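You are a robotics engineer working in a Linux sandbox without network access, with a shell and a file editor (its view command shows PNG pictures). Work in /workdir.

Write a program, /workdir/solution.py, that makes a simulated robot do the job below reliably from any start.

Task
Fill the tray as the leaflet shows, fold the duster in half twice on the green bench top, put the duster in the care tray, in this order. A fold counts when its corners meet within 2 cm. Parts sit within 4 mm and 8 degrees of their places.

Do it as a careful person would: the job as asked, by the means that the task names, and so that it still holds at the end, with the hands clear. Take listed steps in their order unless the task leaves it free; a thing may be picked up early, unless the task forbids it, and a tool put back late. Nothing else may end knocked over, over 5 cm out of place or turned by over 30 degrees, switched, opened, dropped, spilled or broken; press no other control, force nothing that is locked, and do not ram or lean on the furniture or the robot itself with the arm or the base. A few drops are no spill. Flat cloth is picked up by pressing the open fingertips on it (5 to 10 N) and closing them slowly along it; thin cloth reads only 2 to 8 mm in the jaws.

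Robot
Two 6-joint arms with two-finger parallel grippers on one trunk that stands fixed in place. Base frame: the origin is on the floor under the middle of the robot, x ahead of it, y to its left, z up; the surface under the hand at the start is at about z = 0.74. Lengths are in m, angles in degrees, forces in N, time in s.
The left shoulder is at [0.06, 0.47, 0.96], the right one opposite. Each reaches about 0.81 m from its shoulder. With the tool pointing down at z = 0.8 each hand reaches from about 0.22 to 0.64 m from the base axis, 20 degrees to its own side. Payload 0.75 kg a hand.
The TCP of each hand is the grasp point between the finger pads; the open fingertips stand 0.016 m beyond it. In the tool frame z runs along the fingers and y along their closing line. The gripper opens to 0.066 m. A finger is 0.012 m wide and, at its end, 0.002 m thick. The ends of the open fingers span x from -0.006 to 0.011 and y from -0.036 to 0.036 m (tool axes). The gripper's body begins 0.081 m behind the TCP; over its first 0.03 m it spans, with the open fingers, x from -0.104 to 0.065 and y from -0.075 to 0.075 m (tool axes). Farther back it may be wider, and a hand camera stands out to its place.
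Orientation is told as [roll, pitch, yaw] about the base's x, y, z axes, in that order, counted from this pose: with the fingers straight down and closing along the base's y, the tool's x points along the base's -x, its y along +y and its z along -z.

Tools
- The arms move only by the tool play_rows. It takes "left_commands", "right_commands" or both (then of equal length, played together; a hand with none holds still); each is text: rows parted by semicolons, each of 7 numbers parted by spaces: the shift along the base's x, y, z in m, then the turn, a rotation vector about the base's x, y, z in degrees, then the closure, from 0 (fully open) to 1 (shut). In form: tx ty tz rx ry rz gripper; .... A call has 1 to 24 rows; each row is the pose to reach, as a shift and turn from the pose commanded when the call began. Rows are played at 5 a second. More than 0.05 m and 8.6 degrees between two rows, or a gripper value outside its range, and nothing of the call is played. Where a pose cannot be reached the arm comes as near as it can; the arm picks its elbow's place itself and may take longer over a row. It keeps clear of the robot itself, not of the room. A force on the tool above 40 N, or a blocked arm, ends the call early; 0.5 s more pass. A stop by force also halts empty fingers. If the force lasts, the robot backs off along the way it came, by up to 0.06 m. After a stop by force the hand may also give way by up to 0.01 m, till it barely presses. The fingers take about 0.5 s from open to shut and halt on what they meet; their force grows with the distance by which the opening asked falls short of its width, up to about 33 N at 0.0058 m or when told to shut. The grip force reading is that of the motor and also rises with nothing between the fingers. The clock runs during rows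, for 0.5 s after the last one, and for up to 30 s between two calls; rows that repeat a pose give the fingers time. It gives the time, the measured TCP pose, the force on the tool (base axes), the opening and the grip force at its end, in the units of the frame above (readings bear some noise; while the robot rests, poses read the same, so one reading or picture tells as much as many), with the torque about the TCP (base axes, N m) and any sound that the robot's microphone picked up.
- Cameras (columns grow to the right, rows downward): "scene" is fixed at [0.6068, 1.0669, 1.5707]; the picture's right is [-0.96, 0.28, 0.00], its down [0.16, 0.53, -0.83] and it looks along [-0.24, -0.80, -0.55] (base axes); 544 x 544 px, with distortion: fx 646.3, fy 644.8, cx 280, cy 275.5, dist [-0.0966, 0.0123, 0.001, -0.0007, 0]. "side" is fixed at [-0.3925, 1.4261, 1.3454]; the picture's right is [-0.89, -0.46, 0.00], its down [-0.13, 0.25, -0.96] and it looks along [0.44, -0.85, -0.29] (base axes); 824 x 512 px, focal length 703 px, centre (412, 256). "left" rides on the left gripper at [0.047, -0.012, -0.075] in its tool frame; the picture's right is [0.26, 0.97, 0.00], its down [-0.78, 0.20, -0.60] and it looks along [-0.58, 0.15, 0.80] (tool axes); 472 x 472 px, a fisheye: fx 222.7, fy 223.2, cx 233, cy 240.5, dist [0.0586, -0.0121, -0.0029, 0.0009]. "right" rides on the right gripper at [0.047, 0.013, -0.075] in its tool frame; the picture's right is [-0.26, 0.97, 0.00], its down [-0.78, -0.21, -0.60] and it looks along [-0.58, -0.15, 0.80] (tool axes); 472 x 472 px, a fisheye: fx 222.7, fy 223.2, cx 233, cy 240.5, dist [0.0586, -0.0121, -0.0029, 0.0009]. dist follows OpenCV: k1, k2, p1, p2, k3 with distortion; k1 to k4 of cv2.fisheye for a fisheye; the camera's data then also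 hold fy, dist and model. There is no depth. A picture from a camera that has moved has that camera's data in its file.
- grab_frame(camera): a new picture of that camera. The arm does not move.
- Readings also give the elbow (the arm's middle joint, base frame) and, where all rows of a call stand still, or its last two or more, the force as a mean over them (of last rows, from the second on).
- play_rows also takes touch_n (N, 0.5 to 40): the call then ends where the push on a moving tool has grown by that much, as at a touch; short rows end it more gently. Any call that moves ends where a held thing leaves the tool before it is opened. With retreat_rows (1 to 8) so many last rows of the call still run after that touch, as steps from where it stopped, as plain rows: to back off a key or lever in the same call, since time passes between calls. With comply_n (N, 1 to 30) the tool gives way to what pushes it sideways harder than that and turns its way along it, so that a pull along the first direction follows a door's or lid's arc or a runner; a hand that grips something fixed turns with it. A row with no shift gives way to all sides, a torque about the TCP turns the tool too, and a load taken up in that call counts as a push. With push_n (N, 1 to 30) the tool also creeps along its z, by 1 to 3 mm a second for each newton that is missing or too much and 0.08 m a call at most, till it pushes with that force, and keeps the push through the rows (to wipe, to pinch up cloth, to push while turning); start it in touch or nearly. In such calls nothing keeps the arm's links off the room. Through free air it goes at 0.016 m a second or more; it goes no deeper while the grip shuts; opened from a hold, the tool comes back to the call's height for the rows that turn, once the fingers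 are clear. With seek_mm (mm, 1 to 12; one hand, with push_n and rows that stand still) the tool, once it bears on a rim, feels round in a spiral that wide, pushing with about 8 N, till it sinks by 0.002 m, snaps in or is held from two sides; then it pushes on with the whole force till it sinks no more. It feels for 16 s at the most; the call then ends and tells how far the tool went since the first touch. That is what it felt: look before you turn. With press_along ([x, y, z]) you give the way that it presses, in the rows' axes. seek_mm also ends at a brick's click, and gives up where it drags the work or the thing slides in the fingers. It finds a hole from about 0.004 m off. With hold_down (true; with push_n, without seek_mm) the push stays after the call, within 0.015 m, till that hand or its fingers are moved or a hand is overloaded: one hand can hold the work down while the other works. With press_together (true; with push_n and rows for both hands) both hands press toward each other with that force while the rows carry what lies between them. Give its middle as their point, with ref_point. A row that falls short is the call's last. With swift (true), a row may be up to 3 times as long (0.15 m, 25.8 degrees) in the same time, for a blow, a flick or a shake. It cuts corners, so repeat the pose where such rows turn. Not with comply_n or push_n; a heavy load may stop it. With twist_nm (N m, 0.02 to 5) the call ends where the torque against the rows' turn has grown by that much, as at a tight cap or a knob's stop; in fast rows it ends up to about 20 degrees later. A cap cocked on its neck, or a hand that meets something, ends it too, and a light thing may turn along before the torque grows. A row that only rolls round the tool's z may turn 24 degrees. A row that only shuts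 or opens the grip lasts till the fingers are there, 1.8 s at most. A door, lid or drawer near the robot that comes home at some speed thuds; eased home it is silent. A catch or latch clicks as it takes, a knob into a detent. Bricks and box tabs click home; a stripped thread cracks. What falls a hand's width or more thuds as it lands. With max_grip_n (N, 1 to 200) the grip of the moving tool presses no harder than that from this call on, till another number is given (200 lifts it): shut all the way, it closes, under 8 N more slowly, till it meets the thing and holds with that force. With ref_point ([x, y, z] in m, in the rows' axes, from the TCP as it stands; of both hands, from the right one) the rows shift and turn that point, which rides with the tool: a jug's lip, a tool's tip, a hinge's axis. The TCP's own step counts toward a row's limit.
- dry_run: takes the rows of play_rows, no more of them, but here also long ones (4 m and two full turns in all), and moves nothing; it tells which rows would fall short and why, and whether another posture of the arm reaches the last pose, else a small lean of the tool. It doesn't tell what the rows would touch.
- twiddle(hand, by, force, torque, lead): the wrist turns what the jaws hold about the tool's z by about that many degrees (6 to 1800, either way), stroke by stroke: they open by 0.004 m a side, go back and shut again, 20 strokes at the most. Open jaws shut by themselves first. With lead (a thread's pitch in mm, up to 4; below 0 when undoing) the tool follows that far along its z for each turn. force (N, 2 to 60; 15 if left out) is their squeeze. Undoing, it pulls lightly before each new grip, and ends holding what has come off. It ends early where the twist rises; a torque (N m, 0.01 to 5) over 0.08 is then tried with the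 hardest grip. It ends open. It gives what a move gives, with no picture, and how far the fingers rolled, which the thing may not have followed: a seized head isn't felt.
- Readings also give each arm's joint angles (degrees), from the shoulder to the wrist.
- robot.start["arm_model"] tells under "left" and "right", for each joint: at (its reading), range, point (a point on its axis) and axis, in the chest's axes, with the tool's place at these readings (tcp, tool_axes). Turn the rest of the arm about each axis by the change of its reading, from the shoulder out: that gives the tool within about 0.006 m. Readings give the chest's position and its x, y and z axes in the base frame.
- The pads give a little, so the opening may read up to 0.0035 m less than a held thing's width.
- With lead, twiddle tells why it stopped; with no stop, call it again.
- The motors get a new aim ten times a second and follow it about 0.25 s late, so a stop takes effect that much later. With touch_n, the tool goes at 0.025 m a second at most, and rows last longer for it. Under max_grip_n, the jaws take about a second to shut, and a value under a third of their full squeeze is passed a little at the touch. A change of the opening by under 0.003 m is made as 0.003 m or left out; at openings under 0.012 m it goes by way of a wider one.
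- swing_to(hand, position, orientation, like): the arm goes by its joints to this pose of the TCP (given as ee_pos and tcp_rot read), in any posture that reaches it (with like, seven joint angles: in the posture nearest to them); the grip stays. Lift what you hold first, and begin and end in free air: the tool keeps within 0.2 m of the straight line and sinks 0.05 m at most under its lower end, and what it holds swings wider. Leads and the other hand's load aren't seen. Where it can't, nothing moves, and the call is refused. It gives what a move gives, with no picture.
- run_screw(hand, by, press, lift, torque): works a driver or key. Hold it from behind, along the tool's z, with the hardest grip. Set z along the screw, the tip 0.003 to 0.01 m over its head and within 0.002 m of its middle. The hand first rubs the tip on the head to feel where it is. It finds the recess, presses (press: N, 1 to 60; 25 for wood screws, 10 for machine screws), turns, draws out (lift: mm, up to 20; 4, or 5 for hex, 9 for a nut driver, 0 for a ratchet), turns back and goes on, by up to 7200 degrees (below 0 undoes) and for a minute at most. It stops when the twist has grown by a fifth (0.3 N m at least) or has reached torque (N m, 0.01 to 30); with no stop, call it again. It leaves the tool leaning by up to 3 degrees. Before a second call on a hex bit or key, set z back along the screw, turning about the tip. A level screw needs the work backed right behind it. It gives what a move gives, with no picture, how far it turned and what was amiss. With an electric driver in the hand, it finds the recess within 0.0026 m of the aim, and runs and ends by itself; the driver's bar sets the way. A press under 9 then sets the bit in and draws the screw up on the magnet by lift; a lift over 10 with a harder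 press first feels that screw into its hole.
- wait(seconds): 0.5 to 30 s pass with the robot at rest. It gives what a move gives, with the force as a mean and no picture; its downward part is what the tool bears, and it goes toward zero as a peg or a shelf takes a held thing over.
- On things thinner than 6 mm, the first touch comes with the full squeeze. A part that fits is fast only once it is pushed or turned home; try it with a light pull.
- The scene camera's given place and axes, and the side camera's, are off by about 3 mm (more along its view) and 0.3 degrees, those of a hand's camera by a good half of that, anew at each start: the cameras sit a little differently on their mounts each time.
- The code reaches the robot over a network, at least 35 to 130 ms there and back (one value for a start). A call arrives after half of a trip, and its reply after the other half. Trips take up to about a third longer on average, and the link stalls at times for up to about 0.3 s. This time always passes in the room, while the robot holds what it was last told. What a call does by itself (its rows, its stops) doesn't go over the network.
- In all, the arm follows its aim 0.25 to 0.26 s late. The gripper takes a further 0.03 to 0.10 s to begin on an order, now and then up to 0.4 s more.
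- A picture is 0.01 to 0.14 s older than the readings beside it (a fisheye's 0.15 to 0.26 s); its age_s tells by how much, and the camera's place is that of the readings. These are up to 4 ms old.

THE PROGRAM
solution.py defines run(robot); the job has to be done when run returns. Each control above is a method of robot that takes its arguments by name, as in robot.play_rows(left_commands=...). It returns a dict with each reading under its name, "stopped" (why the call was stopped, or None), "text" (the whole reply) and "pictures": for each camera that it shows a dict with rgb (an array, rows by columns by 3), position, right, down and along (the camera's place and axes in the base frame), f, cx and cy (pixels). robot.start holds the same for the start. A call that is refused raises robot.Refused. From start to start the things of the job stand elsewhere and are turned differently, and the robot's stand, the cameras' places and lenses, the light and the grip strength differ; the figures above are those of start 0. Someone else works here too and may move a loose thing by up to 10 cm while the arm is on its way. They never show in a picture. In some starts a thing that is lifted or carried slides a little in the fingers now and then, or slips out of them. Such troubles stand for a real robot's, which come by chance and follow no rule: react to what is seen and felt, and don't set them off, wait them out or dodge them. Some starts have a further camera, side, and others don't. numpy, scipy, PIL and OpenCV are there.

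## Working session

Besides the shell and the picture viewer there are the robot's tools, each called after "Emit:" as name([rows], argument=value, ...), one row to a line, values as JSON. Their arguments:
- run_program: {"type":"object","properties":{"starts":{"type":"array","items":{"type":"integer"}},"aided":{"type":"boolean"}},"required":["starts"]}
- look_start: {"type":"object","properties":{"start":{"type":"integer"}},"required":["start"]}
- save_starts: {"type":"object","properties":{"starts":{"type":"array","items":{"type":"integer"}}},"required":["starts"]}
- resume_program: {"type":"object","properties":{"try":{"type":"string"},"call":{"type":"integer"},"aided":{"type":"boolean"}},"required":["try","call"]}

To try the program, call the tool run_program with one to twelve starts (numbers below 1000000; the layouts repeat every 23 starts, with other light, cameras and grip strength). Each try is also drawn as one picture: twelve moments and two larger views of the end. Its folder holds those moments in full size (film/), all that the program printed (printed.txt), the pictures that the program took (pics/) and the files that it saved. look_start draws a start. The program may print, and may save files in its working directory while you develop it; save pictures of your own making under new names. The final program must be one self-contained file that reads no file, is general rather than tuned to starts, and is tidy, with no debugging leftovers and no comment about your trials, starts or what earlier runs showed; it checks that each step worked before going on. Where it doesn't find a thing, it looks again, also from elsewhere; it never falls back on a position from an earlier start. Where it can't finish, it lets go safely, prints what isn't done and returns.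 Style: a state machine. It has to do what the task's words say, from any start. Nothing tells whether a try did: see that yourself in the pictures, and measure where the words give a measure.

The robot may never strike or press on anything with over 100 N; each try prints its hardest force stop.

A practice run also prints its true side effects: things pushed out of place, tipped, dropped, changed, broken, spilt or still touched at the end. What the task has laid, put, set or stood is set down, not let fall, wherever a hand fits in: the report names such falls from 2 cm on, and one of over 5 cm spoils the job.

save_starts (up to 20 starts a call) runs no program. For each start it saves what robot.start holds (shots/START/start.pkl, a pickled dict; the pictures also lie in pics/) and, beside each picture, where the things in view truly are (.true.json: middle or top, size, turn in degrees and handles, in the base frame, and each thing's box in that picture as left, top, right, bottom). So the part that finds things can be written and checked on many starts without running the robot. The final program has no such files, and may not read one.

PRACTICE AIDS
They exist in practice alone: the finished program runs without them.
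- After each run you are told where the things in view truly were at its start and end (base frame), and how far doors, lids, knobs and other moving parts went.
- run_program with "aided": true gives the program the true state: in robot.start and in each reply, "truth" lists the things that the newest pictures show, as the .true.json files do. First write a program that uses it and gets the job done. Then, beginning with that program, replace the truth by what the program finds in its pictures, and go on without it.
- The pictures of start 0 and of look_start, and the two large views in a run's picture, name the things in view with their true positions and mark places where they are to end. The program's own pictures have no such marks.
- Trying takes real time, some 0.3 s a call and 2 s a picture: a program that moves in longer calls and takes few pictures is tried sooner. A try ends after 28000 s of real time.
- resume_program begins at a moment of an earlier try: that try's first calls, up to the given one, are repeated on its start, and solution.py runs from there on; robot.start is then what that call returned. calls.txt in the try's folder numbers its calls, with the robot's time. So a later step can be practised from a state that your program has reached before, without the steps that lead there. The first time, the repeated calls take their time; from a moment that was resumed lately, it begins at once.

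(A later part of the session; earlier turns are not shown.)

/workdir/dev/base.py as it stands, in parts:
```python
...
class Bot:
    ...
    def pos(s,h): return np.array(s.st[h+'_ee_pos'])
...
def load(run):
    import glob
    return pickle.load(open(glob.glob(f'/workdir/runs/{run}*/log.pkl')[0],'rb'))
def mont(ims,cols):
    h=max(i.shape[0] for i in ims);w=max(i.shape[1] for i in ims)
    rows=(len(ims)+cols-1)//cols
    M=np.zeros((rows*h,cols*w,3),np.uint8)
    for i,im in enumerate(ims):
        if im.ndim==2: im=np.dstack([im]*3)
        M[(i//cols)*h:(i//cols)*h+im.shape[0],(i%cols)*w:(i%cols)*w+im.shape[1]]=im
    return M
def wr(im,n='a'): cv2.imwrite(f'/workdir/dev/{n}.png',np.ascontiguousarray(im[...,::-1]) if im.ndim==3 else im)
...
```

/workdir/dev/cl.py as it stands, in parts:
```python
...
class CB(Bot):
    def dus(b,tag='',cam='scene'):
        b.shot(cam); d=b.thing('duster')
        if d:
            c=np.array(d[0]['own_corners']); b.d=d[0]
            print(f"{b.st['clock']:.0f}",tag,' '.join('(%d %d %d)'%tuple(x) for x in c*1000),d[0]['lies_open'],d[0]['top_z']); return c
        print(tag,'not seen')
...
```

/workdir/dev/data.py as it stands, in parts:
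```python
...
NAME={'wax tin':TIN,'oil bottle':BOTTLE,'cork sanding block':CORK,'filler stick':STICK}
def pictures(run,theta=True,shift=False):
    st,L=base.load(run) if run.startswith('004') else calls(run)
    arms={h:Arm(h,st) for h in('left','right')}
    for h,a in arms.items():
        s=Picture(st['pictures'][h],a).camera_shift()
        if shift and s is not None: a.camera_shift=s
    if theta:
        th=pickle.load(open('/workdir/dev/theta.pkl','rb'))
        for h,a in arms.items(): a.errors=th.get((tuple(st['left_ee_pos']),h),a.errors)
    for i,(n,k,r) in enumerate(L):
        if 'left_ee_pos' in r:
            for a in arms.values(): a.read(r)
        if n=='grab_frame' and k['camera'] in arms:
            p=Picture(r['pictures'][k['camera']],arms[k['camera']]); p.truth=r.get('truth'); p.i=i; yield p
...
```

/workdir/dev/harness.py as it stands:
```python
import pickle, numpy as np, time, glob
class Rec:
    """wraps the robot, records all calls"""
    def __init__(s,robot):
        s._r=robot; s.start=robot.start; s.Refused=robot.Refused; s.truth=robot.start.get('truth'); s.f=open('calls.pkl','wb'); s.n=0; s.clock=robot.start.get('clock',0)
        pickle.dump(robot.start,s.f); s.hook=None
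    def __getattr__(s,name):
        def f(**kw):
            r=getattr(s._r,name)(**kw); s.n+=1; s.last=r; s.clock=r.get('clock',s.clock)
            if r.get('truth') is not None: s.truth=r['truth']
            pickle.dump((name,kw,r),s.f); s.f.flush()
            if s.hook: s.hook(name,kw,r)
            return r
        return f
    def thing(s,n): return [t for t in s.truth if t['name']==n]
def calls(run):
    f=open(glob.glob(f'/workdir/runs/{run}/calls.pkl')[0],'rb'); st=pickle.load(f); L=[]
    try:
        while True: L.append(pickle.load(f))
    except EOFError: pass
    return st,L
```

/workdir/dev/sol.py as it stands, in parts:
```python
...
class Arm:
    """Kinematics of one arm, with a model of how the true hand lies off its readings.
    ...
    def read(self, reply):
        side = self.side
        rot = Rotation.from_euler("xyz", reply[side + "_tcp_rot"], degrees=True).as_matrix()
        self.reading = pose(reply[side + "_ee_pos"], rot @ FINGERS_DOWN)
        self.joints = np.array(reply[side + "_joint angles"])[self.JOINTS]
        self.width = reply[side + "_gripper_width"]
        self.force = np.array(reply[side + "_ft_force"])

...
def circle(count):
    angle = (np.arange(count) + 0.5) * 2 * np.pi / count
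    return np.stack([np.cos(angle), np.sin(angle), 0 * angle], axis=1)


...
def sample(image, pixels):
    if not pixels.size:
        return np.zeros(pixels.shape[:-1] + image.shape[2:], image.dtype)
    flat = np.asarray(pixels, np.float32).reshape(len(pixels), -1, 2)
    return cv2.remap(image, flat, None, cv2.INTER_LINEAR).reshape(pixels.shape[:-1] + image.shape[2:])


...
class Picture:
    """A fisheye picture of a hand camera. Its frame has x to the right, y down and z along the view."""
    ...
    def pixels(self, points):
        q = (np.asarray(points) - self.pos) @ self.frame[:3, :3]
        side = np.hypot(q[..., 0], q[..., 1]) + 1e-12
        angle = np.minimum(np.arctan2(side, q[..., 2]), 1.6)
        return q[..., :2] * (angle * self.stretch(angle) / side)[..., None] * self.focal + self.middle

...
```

Emit:
run_program(starts=[2,3,4,5,7,9,10,11,12,15,16,20], aided=true)

```text
start 2: the program ran to its end; ended at 384 s after 261 calls; force stops 0; side effects: none; picture: runs/012_start2/film.png
truly, at the start (base frame, m): wax tin middle [0.373, 0.182, 0.755], turned -125.0 degrees; oil bottle middle [0.438, 0.375, 0.782], turned 150.0 degrees; cork sanding block middle [0.313, 0.087, 0.757], turned -139.0 degrees; filler stick middle [0.493, 0.36, 0.766], turned 43.0 degrees; filler stick middle [0.366, 0.28, 0.766], turned -172.0 degrees; duster middle [0.561, 0.245, 0.756], its own corners [[0.537, 0.364, 0.743], [0.53, 0.267, 0.744], [0.646, 0.152, 0.741], [0.54, 0.263, 0.787]], 20% lying open; green bench top top [0.608, -0.05, 0.74], turned -90.0 degrees; care tray top [0.391, -0.375, 0.744], turned -90.0 degrees
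truly, at the end (base frame, m): wax tin middle [0.537, -0.299, 0.759], turned 134.0 degrees; oil bottle middle [0.537, -0.36, 0.786], turned 51.0 degrees; cork sanding block middle [0.537, -0.416, 0.761], turned -155.0 degrees; filler stick middle [0.517, -0.465, 0.77], turned -64.0 degrees; filler stick middle [0.555, -0.465, 0.77], turned 92.0 degrees; duster middle [0.561, 0.245, 0.756], its own corners [[0.537, 0.364, 0.743], [0.53, 0.267, 0.744], [0.646, 0.152, 0.741], [0.54, 0.263, 0.787]], 20% lying open; green bench top top [0.608, -0.05, 0.74], turned -90.0 degrees; care tray top [0.391, -0.375, 0.744], turned -90.0 degrees; care tray middle [0.428, -0.375, 0.755], turned -90.0 degrees; leaflet middle [0.795, -0.157, 0.873], turned -103.0 degrees

start 3: the program ran to its end; ended at 416 s after 278 calls; force stops 0; side effects: none; picture: runs/012_start3/film.png
truly, at the start (base frame, m): wax tin middle [0.296, 0.396, 0.755], turned 66.0 degrees; oil bottle middle [0.49, 0.39, 0.782], turned -102.0 degrees; cork sanding block middle [0.368, 0.135, 0.757], turned -20.0 degrees; filler stick middle [0.406, 0.189, 0.766], turned 169.0 degrees; filler stick middle [0.396, 0.076, 0.766], turned 174.0 degrees; duster middle [0.544, 0.205, 0.757], its own corners [[0.521, 0.317, 0.741], [0.547, 0.227, 0.74], [0.617, 0.09, 0.741], [0.493, 0.219, 0.773]], 20% lying open; green bench top top [0.608, -0.05, 0.74], turned -90.0 degrees; care tray top [0.391, -0.375, 0.744], turned -90.0 degrees
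truly, at the end (base frame, m): wax tin middle [0.535, -0.3, 0.759], turned -85.0 degrees; oil bottle middle [0.536, -0.36, 0.786], turned 147.0 degrees; cork sanding block middle [0.536, -0.416, 0.761], turned 26.0 degrees; filler stick middle [0.517, -0.464, 0.77], turned 87.0 degrees; filler stick middle [0.554, -0.465, 0.77], turned 106.0 degrees; duster middle [0.544, 0.205, 0.757], its own corners [[0.521, 0.317, 0.741], [0.547, 0.227, 0.74], [0.617, 0.09, 0.741], [0.493, 0.219, 0.773]], 20% lying open; green bench top top [0.608, -0.05, 0.74], turned -90.0 degrees; care tray top [0.389, -0.374, 0.744], turned -90.0 degrees; care tray middle [0.426, -0.374, 0.755], turned -90.0 degrees; leaflet middle [0.731, -0.292, 0.873], turned -88.0 degrees

start 4: the program ran to its end; ended at 380 s after 257 calls; force stops 0; side effects: none; picture: runs/012_start4/film.png
truly, at the start (base frame, m): wax tin middle [0.386, 0.322, 0.755], turned -41.0 degrees; oil bottle middle [0.387, 0.011, 0.782], turned 104.0 degrees; cork sanding block middle [0.316, 0.17, 0.757], turned -63.0 degrees; filler stick middle [0.449, 0.451, 0.766], turned 147.0 degrees; filler stick middle [0.272, 0.304, 0.766], turned 88.0 degrees; duster middle [0.539, 0.231, 0.758], its own corners [[0.529, 0.348, 0.741], [0.541, 0.251, 0.74], [0.626, 0.129, 0.741], [0.491, 0.247, 0.762]], 20% lying open; green bench top top [0.608, -0.05, 0.74], turned -90.0 degrees; care tray top [0.391, -0.375, 0.744], turned -90.0 degrees
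truly, at the end (base frame, m): wax tin middle [0.537, -0.299, 0.759], turned -180.0 degrees; oil bottle middle [0.539, -0.359, 0.786], turned 32.0 degrees; cork sanding block middle [0.538, -0.414, 0.761], turned -92.0 degrees; filler stick middle [0.519, -0.463, 0.77], turned 24.0 degrees; filler stick middle [0.558, -0.463, 0.77], turned 13.0 degrees; duster middle [0.539, 0.231, 0.758], its own corners [[0.529, 0.348, 0.741], [0.541, 0.251, 0.74], [0.626, 0.129, 0.741], [0.491, 0.247, 0.762]], 20% lying open; green bench top top [0.608, -0.05, 0.74], turned -90.0 degrees; care tray top [0.392, -0.374, 0.744], turned -90.0 degrees; care tray middle [0.429, -0.373, 0.755], turned -90.0 degrees; leaflet middle [0.794, -0.152, 0.873], turned -71.0 degrees

start 5: the program ran to its end; ended at 406 s after 263 calls; force stops 0; side effects: none; picture: runs/012_start5/film.png
truly, at the start (base frame, m): wax tin middle [0.328, 0.086, 0.755], turned -137.0 degrees; oil bottle middle [0.344, 0.163, 0.782], turned -65.0 degrees; cork sanding block middle [0.467, 0.436, 0.757], turned -168.0 degrees; filler stick middle [0.378, 0.436, 0.766], turned -162.0 degrees; filler stick middle [0.29, 0.248, 0.766], turned 22.0 degrees; duster middle [0.551, 0.197, 0.758], its own corners [[0.481, 0.305, 0.747], [0.525, 0.213, 0.741], [0.676, 0.129, 0.741], [0.496, 0.192, 0.764]], 21% lying open; green bench top top [0.608, -0.05, 0.74], turned -90.0 degrees; care tray top [0.391, -0.375, 0.744], turned -90.0 degrees
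truly, at the end (base frame, m): wax tin middle [0.537, -0.3, 0.759], turned 37.0 degrees; oil bottle middle [0.538, -0.36, 0.786], turned -141.0 degrees; cork sanding block middle [0.537, -0.417, 0.761], turned 160.0 degrees; filler stick middle [0.517, -0.464, 0.77], turned 78.0 degrees; filler stick middle [0.556, -0.465, 0.77], turned -62.0 degrees; duster middle [0.551, 0.197, 0.758], its own corners [[0.481, 0.305, 0.747], [0.525, 0.213, 0.741], [0.676, 0.129, 0.741], [0.496, 0.192, 0.764]], 21% lying open; green bench top top [0.608, -0.05, 0.74], turned -90.0 degrees; care tray top [0.391, -0.375, 0.744], turned -90.0 degrees; care tray middle [0.428, -0.375, 0.755], turned -90.0 degrees; leaflet middle [0.735, -0.151, 0.873], turned -87.0 degrees

start 7: the program ran to its end; ended at 481 s after 329 calls; force stops 0; side effects: none; picture: runs/012_start7/film.png
truly, at the start (base frame, m): wax tin middle [0.321, 0.379, 0.755], turned -40.0 degrees; oil bottle middle [0.317, 0.475, 0.782], turned -38.0 degrees; cork sanding block middle [0.346, 0.302, 0.757], turned 180.0 degrees; filler stick middle [0.378, 0.506, 0.766], turned -61.0 degrees; filler stick middle [0.585, 0.406, 0.766], turned 0.0 degrees; duster middle [0.524, 0.259, 0.76], its own corners [[0.491, 0.359, 0.741], [0.506, 0.265, 0.741], [0.615, 0.162, 0.741], [0.488, 0.264, 0.786]], 20% lying open; green bench top top [0.608, 0.05, 0.74], turned -90.0 degrees; care tray top [0.391, -0.275, 0.744], turned -90.0 degrees; care tray middle [0.428, -0.275, 0.755], turned -90.0 degrees
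truly, at the end (base frame, m): wax tin middle [0.537, -0.199, 0.759], turned 162.0 degrees; oil bottle middle [0.54, -0.259, 0.786], turned -149.0 degrees; cork sanding block middle [0.539, -0.316, 0.761], turned 129.0 degrees; filler stick middle [0.361, 0.222, 0.748], turned -128.0 degrees; filler stick middle [0.558, -0.364, 0.77], turned -66.0 degrees; duster middle [0.524, 0.259, 0.76], its own corners [[0.491, 0.359, 0.741], [0.506, 0.265, 0.741], [0.615, 0.162, 0.741], [0.488, 0.264, 0.786]], 20% lying open; green bench top top [0.608, 0.05, 0.74], turned -90.0 degrees; care tray top [0.393, -0.274, 0.744], turned -90.0 degrees; care tray middle [0.43, -0.273, 0.755], turned -90.0 degrees
relay: stopped in row 13 (left hand): the held thing left the tool; the commanded pose is now the
search: the filler stick was not found
search: the filler stick was not found
search: the filler stick was not found
search: the filler stick was not found

start 9: the program ran to its end; ended at 370 s after 241 calls; force stops 0; side effects: none; picture: runs/012_start9/film.png
truly, at the start (base frame, m): wax tin middle [0.381, 0.256, 0.755], turned 148.0 degrees; oil bottle middle [0.391, 0.086, 0.782], turned 21.0 degrees; cork sanding block middle [0.298, 0.06, 0.757], turned 57.0 degrees; filler stick middle [0.42, -0.165, 0.766], turned -80.0 degrees; filler stick middle [0.332, 0.17, 0.766], turned 156.0 degrees; duster middle [0.497, -0.047, 0.757], its own corners [[0.455, 0.065, 0.741], [0.479, -0.041, 0.741], [0.611, -0.126, 0.741], [0.416, -0.08, 0.741]], 27% lying open; green bench top top [0.608, -0.25, 0.74], turned -90.0 degrees; care tray top [0.391, -0.575, 0.744], turned -90.0 degrees
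truly, at the end (base frame, m): wax tin middle [0.534, -0.502, 0.759], turned 17.0 degrees; oil bottle middle [0.535, -0.563, 0.786], turned -27.0 degrees; cork sanding block middle [0.534, -0.62, 0.761], turned 54.0 degrees; filler stick middle [0.554, -0.668, 0.77], turned -120.0 degrees; filler stick middle [0.516, -0.667, 0.77], turned 78.0 degrees; duster middle [0.497, -0.047, 0.757], its own corners [[0.455, 0.065, 0.741], [0.479, -0.041, 0.741], [0.611, -0.126, 0.741], [0.416, -0.08, 0.741]], 27% lying open; green bench top top [0.608, -0.25, 0.74], turned -90.0 degrees; care tray top [0.388, -0.578, 0.744], turned -90.0 degrees; care tray middle [0.425, -0.578, 0.755], turned -90.0 degrees; leaflet middle [0.725, -0.483, 0.873], turned -99.0 degrees

start 10: the program ran to its end; ended at 377 s after 252 calls; force stops 0; side effects: none; picture: runs/012_start10/film.png
truly, at the start (base frame, m): wax tin middle [0.371, 0.091, 0.755], turned -61.0 degrees; oil bottle middle [0.335, 0.246, 0.782], turned -76.0 degrees; cork sanding block middle [0.303, -0.046, 0.757], turned 8.0 degrees; filler stick middle [0.286, 0.073, 0.766], turned -95.0 degrees; filler stick middle [0.372, -0.122, 0.766], turned 59.0 degrees; duster middle [0.511, 0.062, 0.759], its own corners [[0.486, 0.175, 0.741], [0.495, 0.079, 0.741], [0.598, -0.04, 0.741], [0.467, 0.081, 0.766]], 19% lying open; green bench top top [0.608, -0.25, 0.74], turned -90.0 degrees; care tray top [0.391, -0.575, 0.744], turned -90.0 degrees; care tray middle [0.428, -0.575, 0.755], turned -90.0 degrees
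truly, at the end (base frame, m): wax tin middle [0.534, -0.502, 0.759], turned 164.0 degrees; oil bottle middle [0.536, -0.563, 0.786], turned -148.0 degrees; cork sanding block middle [0.536, -0.62, 0.761], turned 9.0 degrees; filler stick middle [0.517, -0.667, 0.77], turned -162.0 degrees; filler stick middle [0.554, -0.667, 0.77], turned 12.0 degrees; duster middle [0.511, 0.062, 0.759], its own corners [[0.486, 0.175, 0.741], [0.495, 0.079, 0.741], [0.598, -0.04, 0.741], [0.467, 0.081, 0.766]], 19% lying open; green bench top top [0.608, -0.25, 0.74], turned -90.0 degrees; care tray top [0.389, -0.577, 0.744], turned -90.0 degrees; care tray middle [0.426, -0.577, 0.755], turned -90.0 degrees

start 11: the program ran to its end; ended at 419 s after 266 calls; force stops 0; side effects: none; picture: runs/012_start11/film.png
truly, at the start (base frame, m): wax tin middle [0.286, 0.379, 0.755], turned 20.0 degrees; oil bottle middle [0.382, 0.167, 0.782], turned -2.0 degrees; cork sanding block middle [0.287, 0.26, 0.757], turned 61.0 degrees; filler stick middle [0.498, 0.384, 0.766], turned 94.0 degrees; filler stick middle [0.243, 0.165, 0.766], turned -51.0 degrees; duster middle [0.533, 0.21, 0.759], its own corners [[0.492, 0.323, 0.741], [0.494, 0.214, 0.746], [0.65, 0.129, 0.741], [0.475, 0.22, 0.76]], 20% lying open; green bench top top [0.608, -0.05, 0.74], turned -90.0 degrees; care tray top [0.391, -0.375, 0.744], turned -90.0 degrees
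truly, at the end (base frame, m): wax tin middle [0.538, -0.302, 0.759], turned -126.0 degrees; oil bottle middle [0.539, -0.362, 0.786], turned -82.0 degrees; cork sanding block middle [0.538, -0.418, 0.761], turned 22.0 degrees; filler stick middle [0.52, -0.466, 0.77], turned -19.0 degrees; filler stick middle [0.559, -0.467, 0.77], turned -111.0 degrees; duster middle [0.533, 0.21, 0.759], its own corners [[0.492, 0.323, 0.741], [0.494, 0.214, 0.746], [0.65, 0.129, 0.741], [0.475, 0.22, 0.76]], 20% lying open; green bench top top [0.608, -0.05, 0.74], turned -90.0 degrees; care tray top [0.393, -0.377, 0.744], turned -90.0 degrees; care tray middle [0.43, -0.377, 0.755], turned -90.0 degrees; leaflet middle [0.785, -0.19, 0.873], turned -74.0 degrees

start 12: the program ran to its end; ended at 383 s after 257 calls; force stops 0; side effects: none; picture: runs/012_start12/film.png
truly, at the start (base frame, m): wax tin middle [0.403, 0.401, 0.755], turned 11.0 degrees; oil bottle middle [0.42, 0.073, 0.782], turned 129.0 degrees; cork sanding block middle [0.39, 0.154, 0.757], turned -96.0 degrees; filler stick middle [0.329, -0.009, 0.766], turned -48.0 degrees; filler stick middle [0.29, 0.257, 0.766], turned -122.0 degrees; duster middle [0.545, 0.223, 0.759], its own corners [[0.529, 0.342, 0.741], [0.517, 0.245, 0.741], [0.643, 0.135, 0.741], [0.479, 0.232, 0.769]], 22% lying open; green bench top top [0.608, -0.05, 0.74], turned -90.0 degrees; care tray top [0.391, -0.375, 0.744], turned -90.0 degrees; care tray middle [0.428, -0.375, 0.755], turned -90.0 degrees; leaflet middle [0.751, -0.102, 0.873], turned -93.0 degrees
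truly, at the end (base frame, m): wax tin middle [0.538, -0.299, 0.759], turned -96.0 degrees; oil bottle middle [0.539, -0.359, 0.786], turned 53.0 degrees; cork sanding block middle [0.54, -0.416, 0.761], turned -130.0 degrees; filler stick middle [0.559, -0.464, 0.77], turned -106.0 degrees; filler stick middle [0.521, -0.463, 0.77], turned 154.0 degrees; duster middle [0.545, 0.223, 0.759], its own corners [[0.529, 0.342, 0.741], [0.517, 0.245, 0.741], [0.643, 0.135, 0.741], [0.479, 0.232, 0.769]], 22% lying open; green bench top top [0.608, -0.05, 0.74], turned -90.0 degrees; care tray top [0.393, -0.374, 0.744], turned -90.0 degrees; care tray middle [0.43, -0.374, 0.755], turned -90.0 degrees; leaflet middle [0.751, -0.102, 0.873], turned -93.0 degrees
insert: the filler stick did not go into its pocket

start 15: the program ran to its end; ended at 358 s after 237 calls; force stops 0; side effects: none; picture: runs/012_start15/film.png
truly, at the start (base frame, m): wax tin middle [0.382, 0.268, 0.755], turned 147.0 degrees; oil bottle middle [0.506, 0.446, 0.782], turned -72.0 degrees; cork sanding block middle [0.289, 0.251, 0.757], turned -41.0 degrees; filler stick middle [0.4, -0.027, 0.766], turned -76.0 degrees; filler stick middle [0.305, 0.392, 0.766], turned -127.0 degrees; duster middle [0.49, 0.192, 0.756], its own corners [[0.481, 0.313, 0.741], [0.519, 0.204, 0.741], [0.578, 0.071, 0.741], [0.415, 0.213, 0.741]], 29% lying open; green bench top top [0.608, -0.05, 0.74], turned -90.0 degrees; care tray top [0.391, -0.375, 0.744], turned -90.0 degrees; care tray middle [0.428, -0.375, 0.755], turned -90.0 degrees
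truly, at the end (base frame, m): wax tin middle [0.538, -0.3, 0.759], turned 11.0 degrees; oil bottle middle [0.538, -0.36, 0.786], turned 170.0 degrees; cork sanding block middle [0.538, -0.417, 0.761], turned -60.0 degrees; filler stick middle [0.558, -0.464, 0.77], turned -128.0 degrees; filler stick middle [0.518, -0.465, 0.77], turned 123.0 degrees; duster middle [0.49, 0.192, 0.756], its own corners [[0.481, 0.313, 0.741], [0.519, 0.204, 0.741], [0.578, 0.071, 0.741], [0.415, 0.213, 0.741]], 29% lying open; green bench top top [0.608, -0.05, 0.74], turned -90.0 degrees; care tray top [0.392, -0.374, 0.744], turned -90.0 degrees; care tray middle [0.429, -0.374, 0.755], turned -90.0 degrees; leaflet middle [0.771, -0.192, 0.873], turned -108.0 degrees

start 16: the program ran to its end; ended at 420 s after 282 calls; force stops 0; side effects: none; picture: runs/012_start16/film.png
truly, at the start (base frame, m): wax tin middle [0.475, 0.373, 0.755], turned 98.0 degrees; oil bottle middle [0.3, 0.422, 0.782], turned 46.0 degrees; cork sanding block middle [0.464, 0.051, 0.757], turned 84.0 degrees; filler stick middle [0.329, 0.297, 0.766], turned -160.0 degrees; filler stick middle [0.374, 0.332, 0.766], turned -61.0 degrees; duster middle [0.634, 0.284, 0.757], its own corners [[0.609, 0.411, 0.741], [0.626, 0.295, 0.741], [0.717, 0.174, 0.741], [0.576, 0.278, 0.741]], 22% lying open; green bench top top [0.658, 0.0, 0.74], turned -90.0 degrees; care tray top [0.441, -0.325, 0.744], turned -90.0 degrees; care tray middle [0.478, -0.325, 0.755], turned -90.0 degrees
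truly, at the end (base frame, m): wax tin middle [0.585, -0.252, 0.759], turned -48.0 degrees; oil bottle middle [0.584, -0.312, 0.786], turned -61.0 degrees; cork sanding block middle [0.585, -0.369, 0.761], turned 59.0 degrees; filler stick middle [0.603, -0.416, 0.77], turned 84.0 degrees; filler stick middle [0.565, -0.417, 0.77], turned -154.0 degrees; duster middle [0.634, 0.284, 0.757], its own corners [[0.609, 0.411, 0.741], [0.626, 0.295, 0.741], [0.717, 0.174, 0.741], [0.576, 0.278, 0.741]], 22% lying open; green bench top top [0.658, 0.0, 0.74], turned -90.0 degrees; care tray top [0.439, -0.326, 0.744], turned -90.0 degrees; care tray middle [0.476, -0.326, 0.755], turned -90.0 degrees; leaflet middle [0.796, -0.228, 0.873], turned -94.0 degrees

start 20: the program ran to its end; ended at 422 s after 276 calls; force stops 0; side effects: none; picture: runs/012_start20/film.png
truly, at the start (base frame, m): wax tin middle [0.431, 0.476, 0.755], turned 38.0 degrees; oil bottle middle [0.43, 0.224, 0.782], turned 34.0 degrees; cork sanding block middle [0.569, 0.419, 0.757], turned -74.0 degrees; filler stick middle [0.41, 0.37, 0.766], turned -9.0 degrees; filler stick middle [0.309, 0.377, 0.766], turned -102.0 degrees; duster middle [0.589, 0.255, 0.759], its own corners [[0.56, 0.367, 0.741], [0.597, 0.27, 0.741], [0.678, 0.169, 0.741], [0.547, 0.278, 0.778]], 20% lying open; green bench top top [0.658, 0.0, 0.74], turned -90.0 degrees; care tray top [0.441, -0.325, 0.744], turned -90.0 degrees; care tray middle [0.478, -0.325, 0.755], turned -90.0 degrees
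truly, at the end (base frame, m): wax tin middle [0.585, -0.252, 0.759], turned -124.0 degrees; oil bottle middle [0.585, -0.313, 0.786], turned -48.0 degrees; cork sanding block middle [0.586, -0.369, 0.761], turned -106.0 degrees; filler stick middle [0.604, -0.417, 0.77], turned -111.0 degrees; filler stick middle [0.566, -0.417, 0.77], turned 160.0 degrees; duster middle [0.589, 0.255, 0.759], its own corners [[0.56, 0.367, 0.741], [0.597, 0.27, 0.741], [0.678, 0.169, 0.741], [0.547, 0.278, 0.778]], 20% lying open; green bench top top [0.658, 0.0, 0.74], turned -90.0 degrees; care tray top [0.439, -0.328, 0.744], turned -90.0 degrees; care tray middle [0.476, -0.328, 0.755], turned -90.0 degrees; leaflet middle [0.804, -0.178, 0.873], turned -104.0 degrees
insert: the wax tin did not go into its pocket
```

```bash
cd /workdir/dev && cat > t21.py <<'E'
from data import *
from base import wr,mont,load
import base
ims=[]
X,Y=np.meshgrid(np.arange(0.70,0.20,-0.00125),np.arange(0.27,-0.23,-0.00125),indexing='ij'); G=np.dstack([X,Y,0*X+0.743])
for run in ('007_start0','007_start3','008_start0'):
    st,L=base.load(run); arms={h:Arm(h,st) for h in('left','right')}; th=pickle.load(open('theta.pkl','rb'))
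    for h,a in arms.items(): a.errors=th.get((tuple(st['left_ee_pos']),h),a.errors)
    n=0
    for i,(nm,k,r) in enumerate(L):
        if 'left_ee_pos' in r:
            for a in arms.values(): a.read(r)
        if nm=='grab_frame' and k['camera']=='left' and arms['left'].pos[2]>1.0 and arms['left'].width>0.05:
            p=Picture(r['pictures']['left'],arms['left']); im=np.uint8(sample(p.rgb,p.pixels(G)))
            for t in r.get('truth') or []:
                if t['name']=='duster':
                    for c in t['own_corners']: cv2.circle(im,(int((0.27-c[1])/0.00125),int((0.7-c[0])/0.00125)),3,(255,0,0),1)
            cv2.putText(im,f'{run[2:]} {i}',(2,14),0,0.5,(255,0,255),2); ims.append(im)
print(len(ims)); wr(mont(ims[:4]+ims[-8:],4))
E
python3 t21.py
```

```text
7
```

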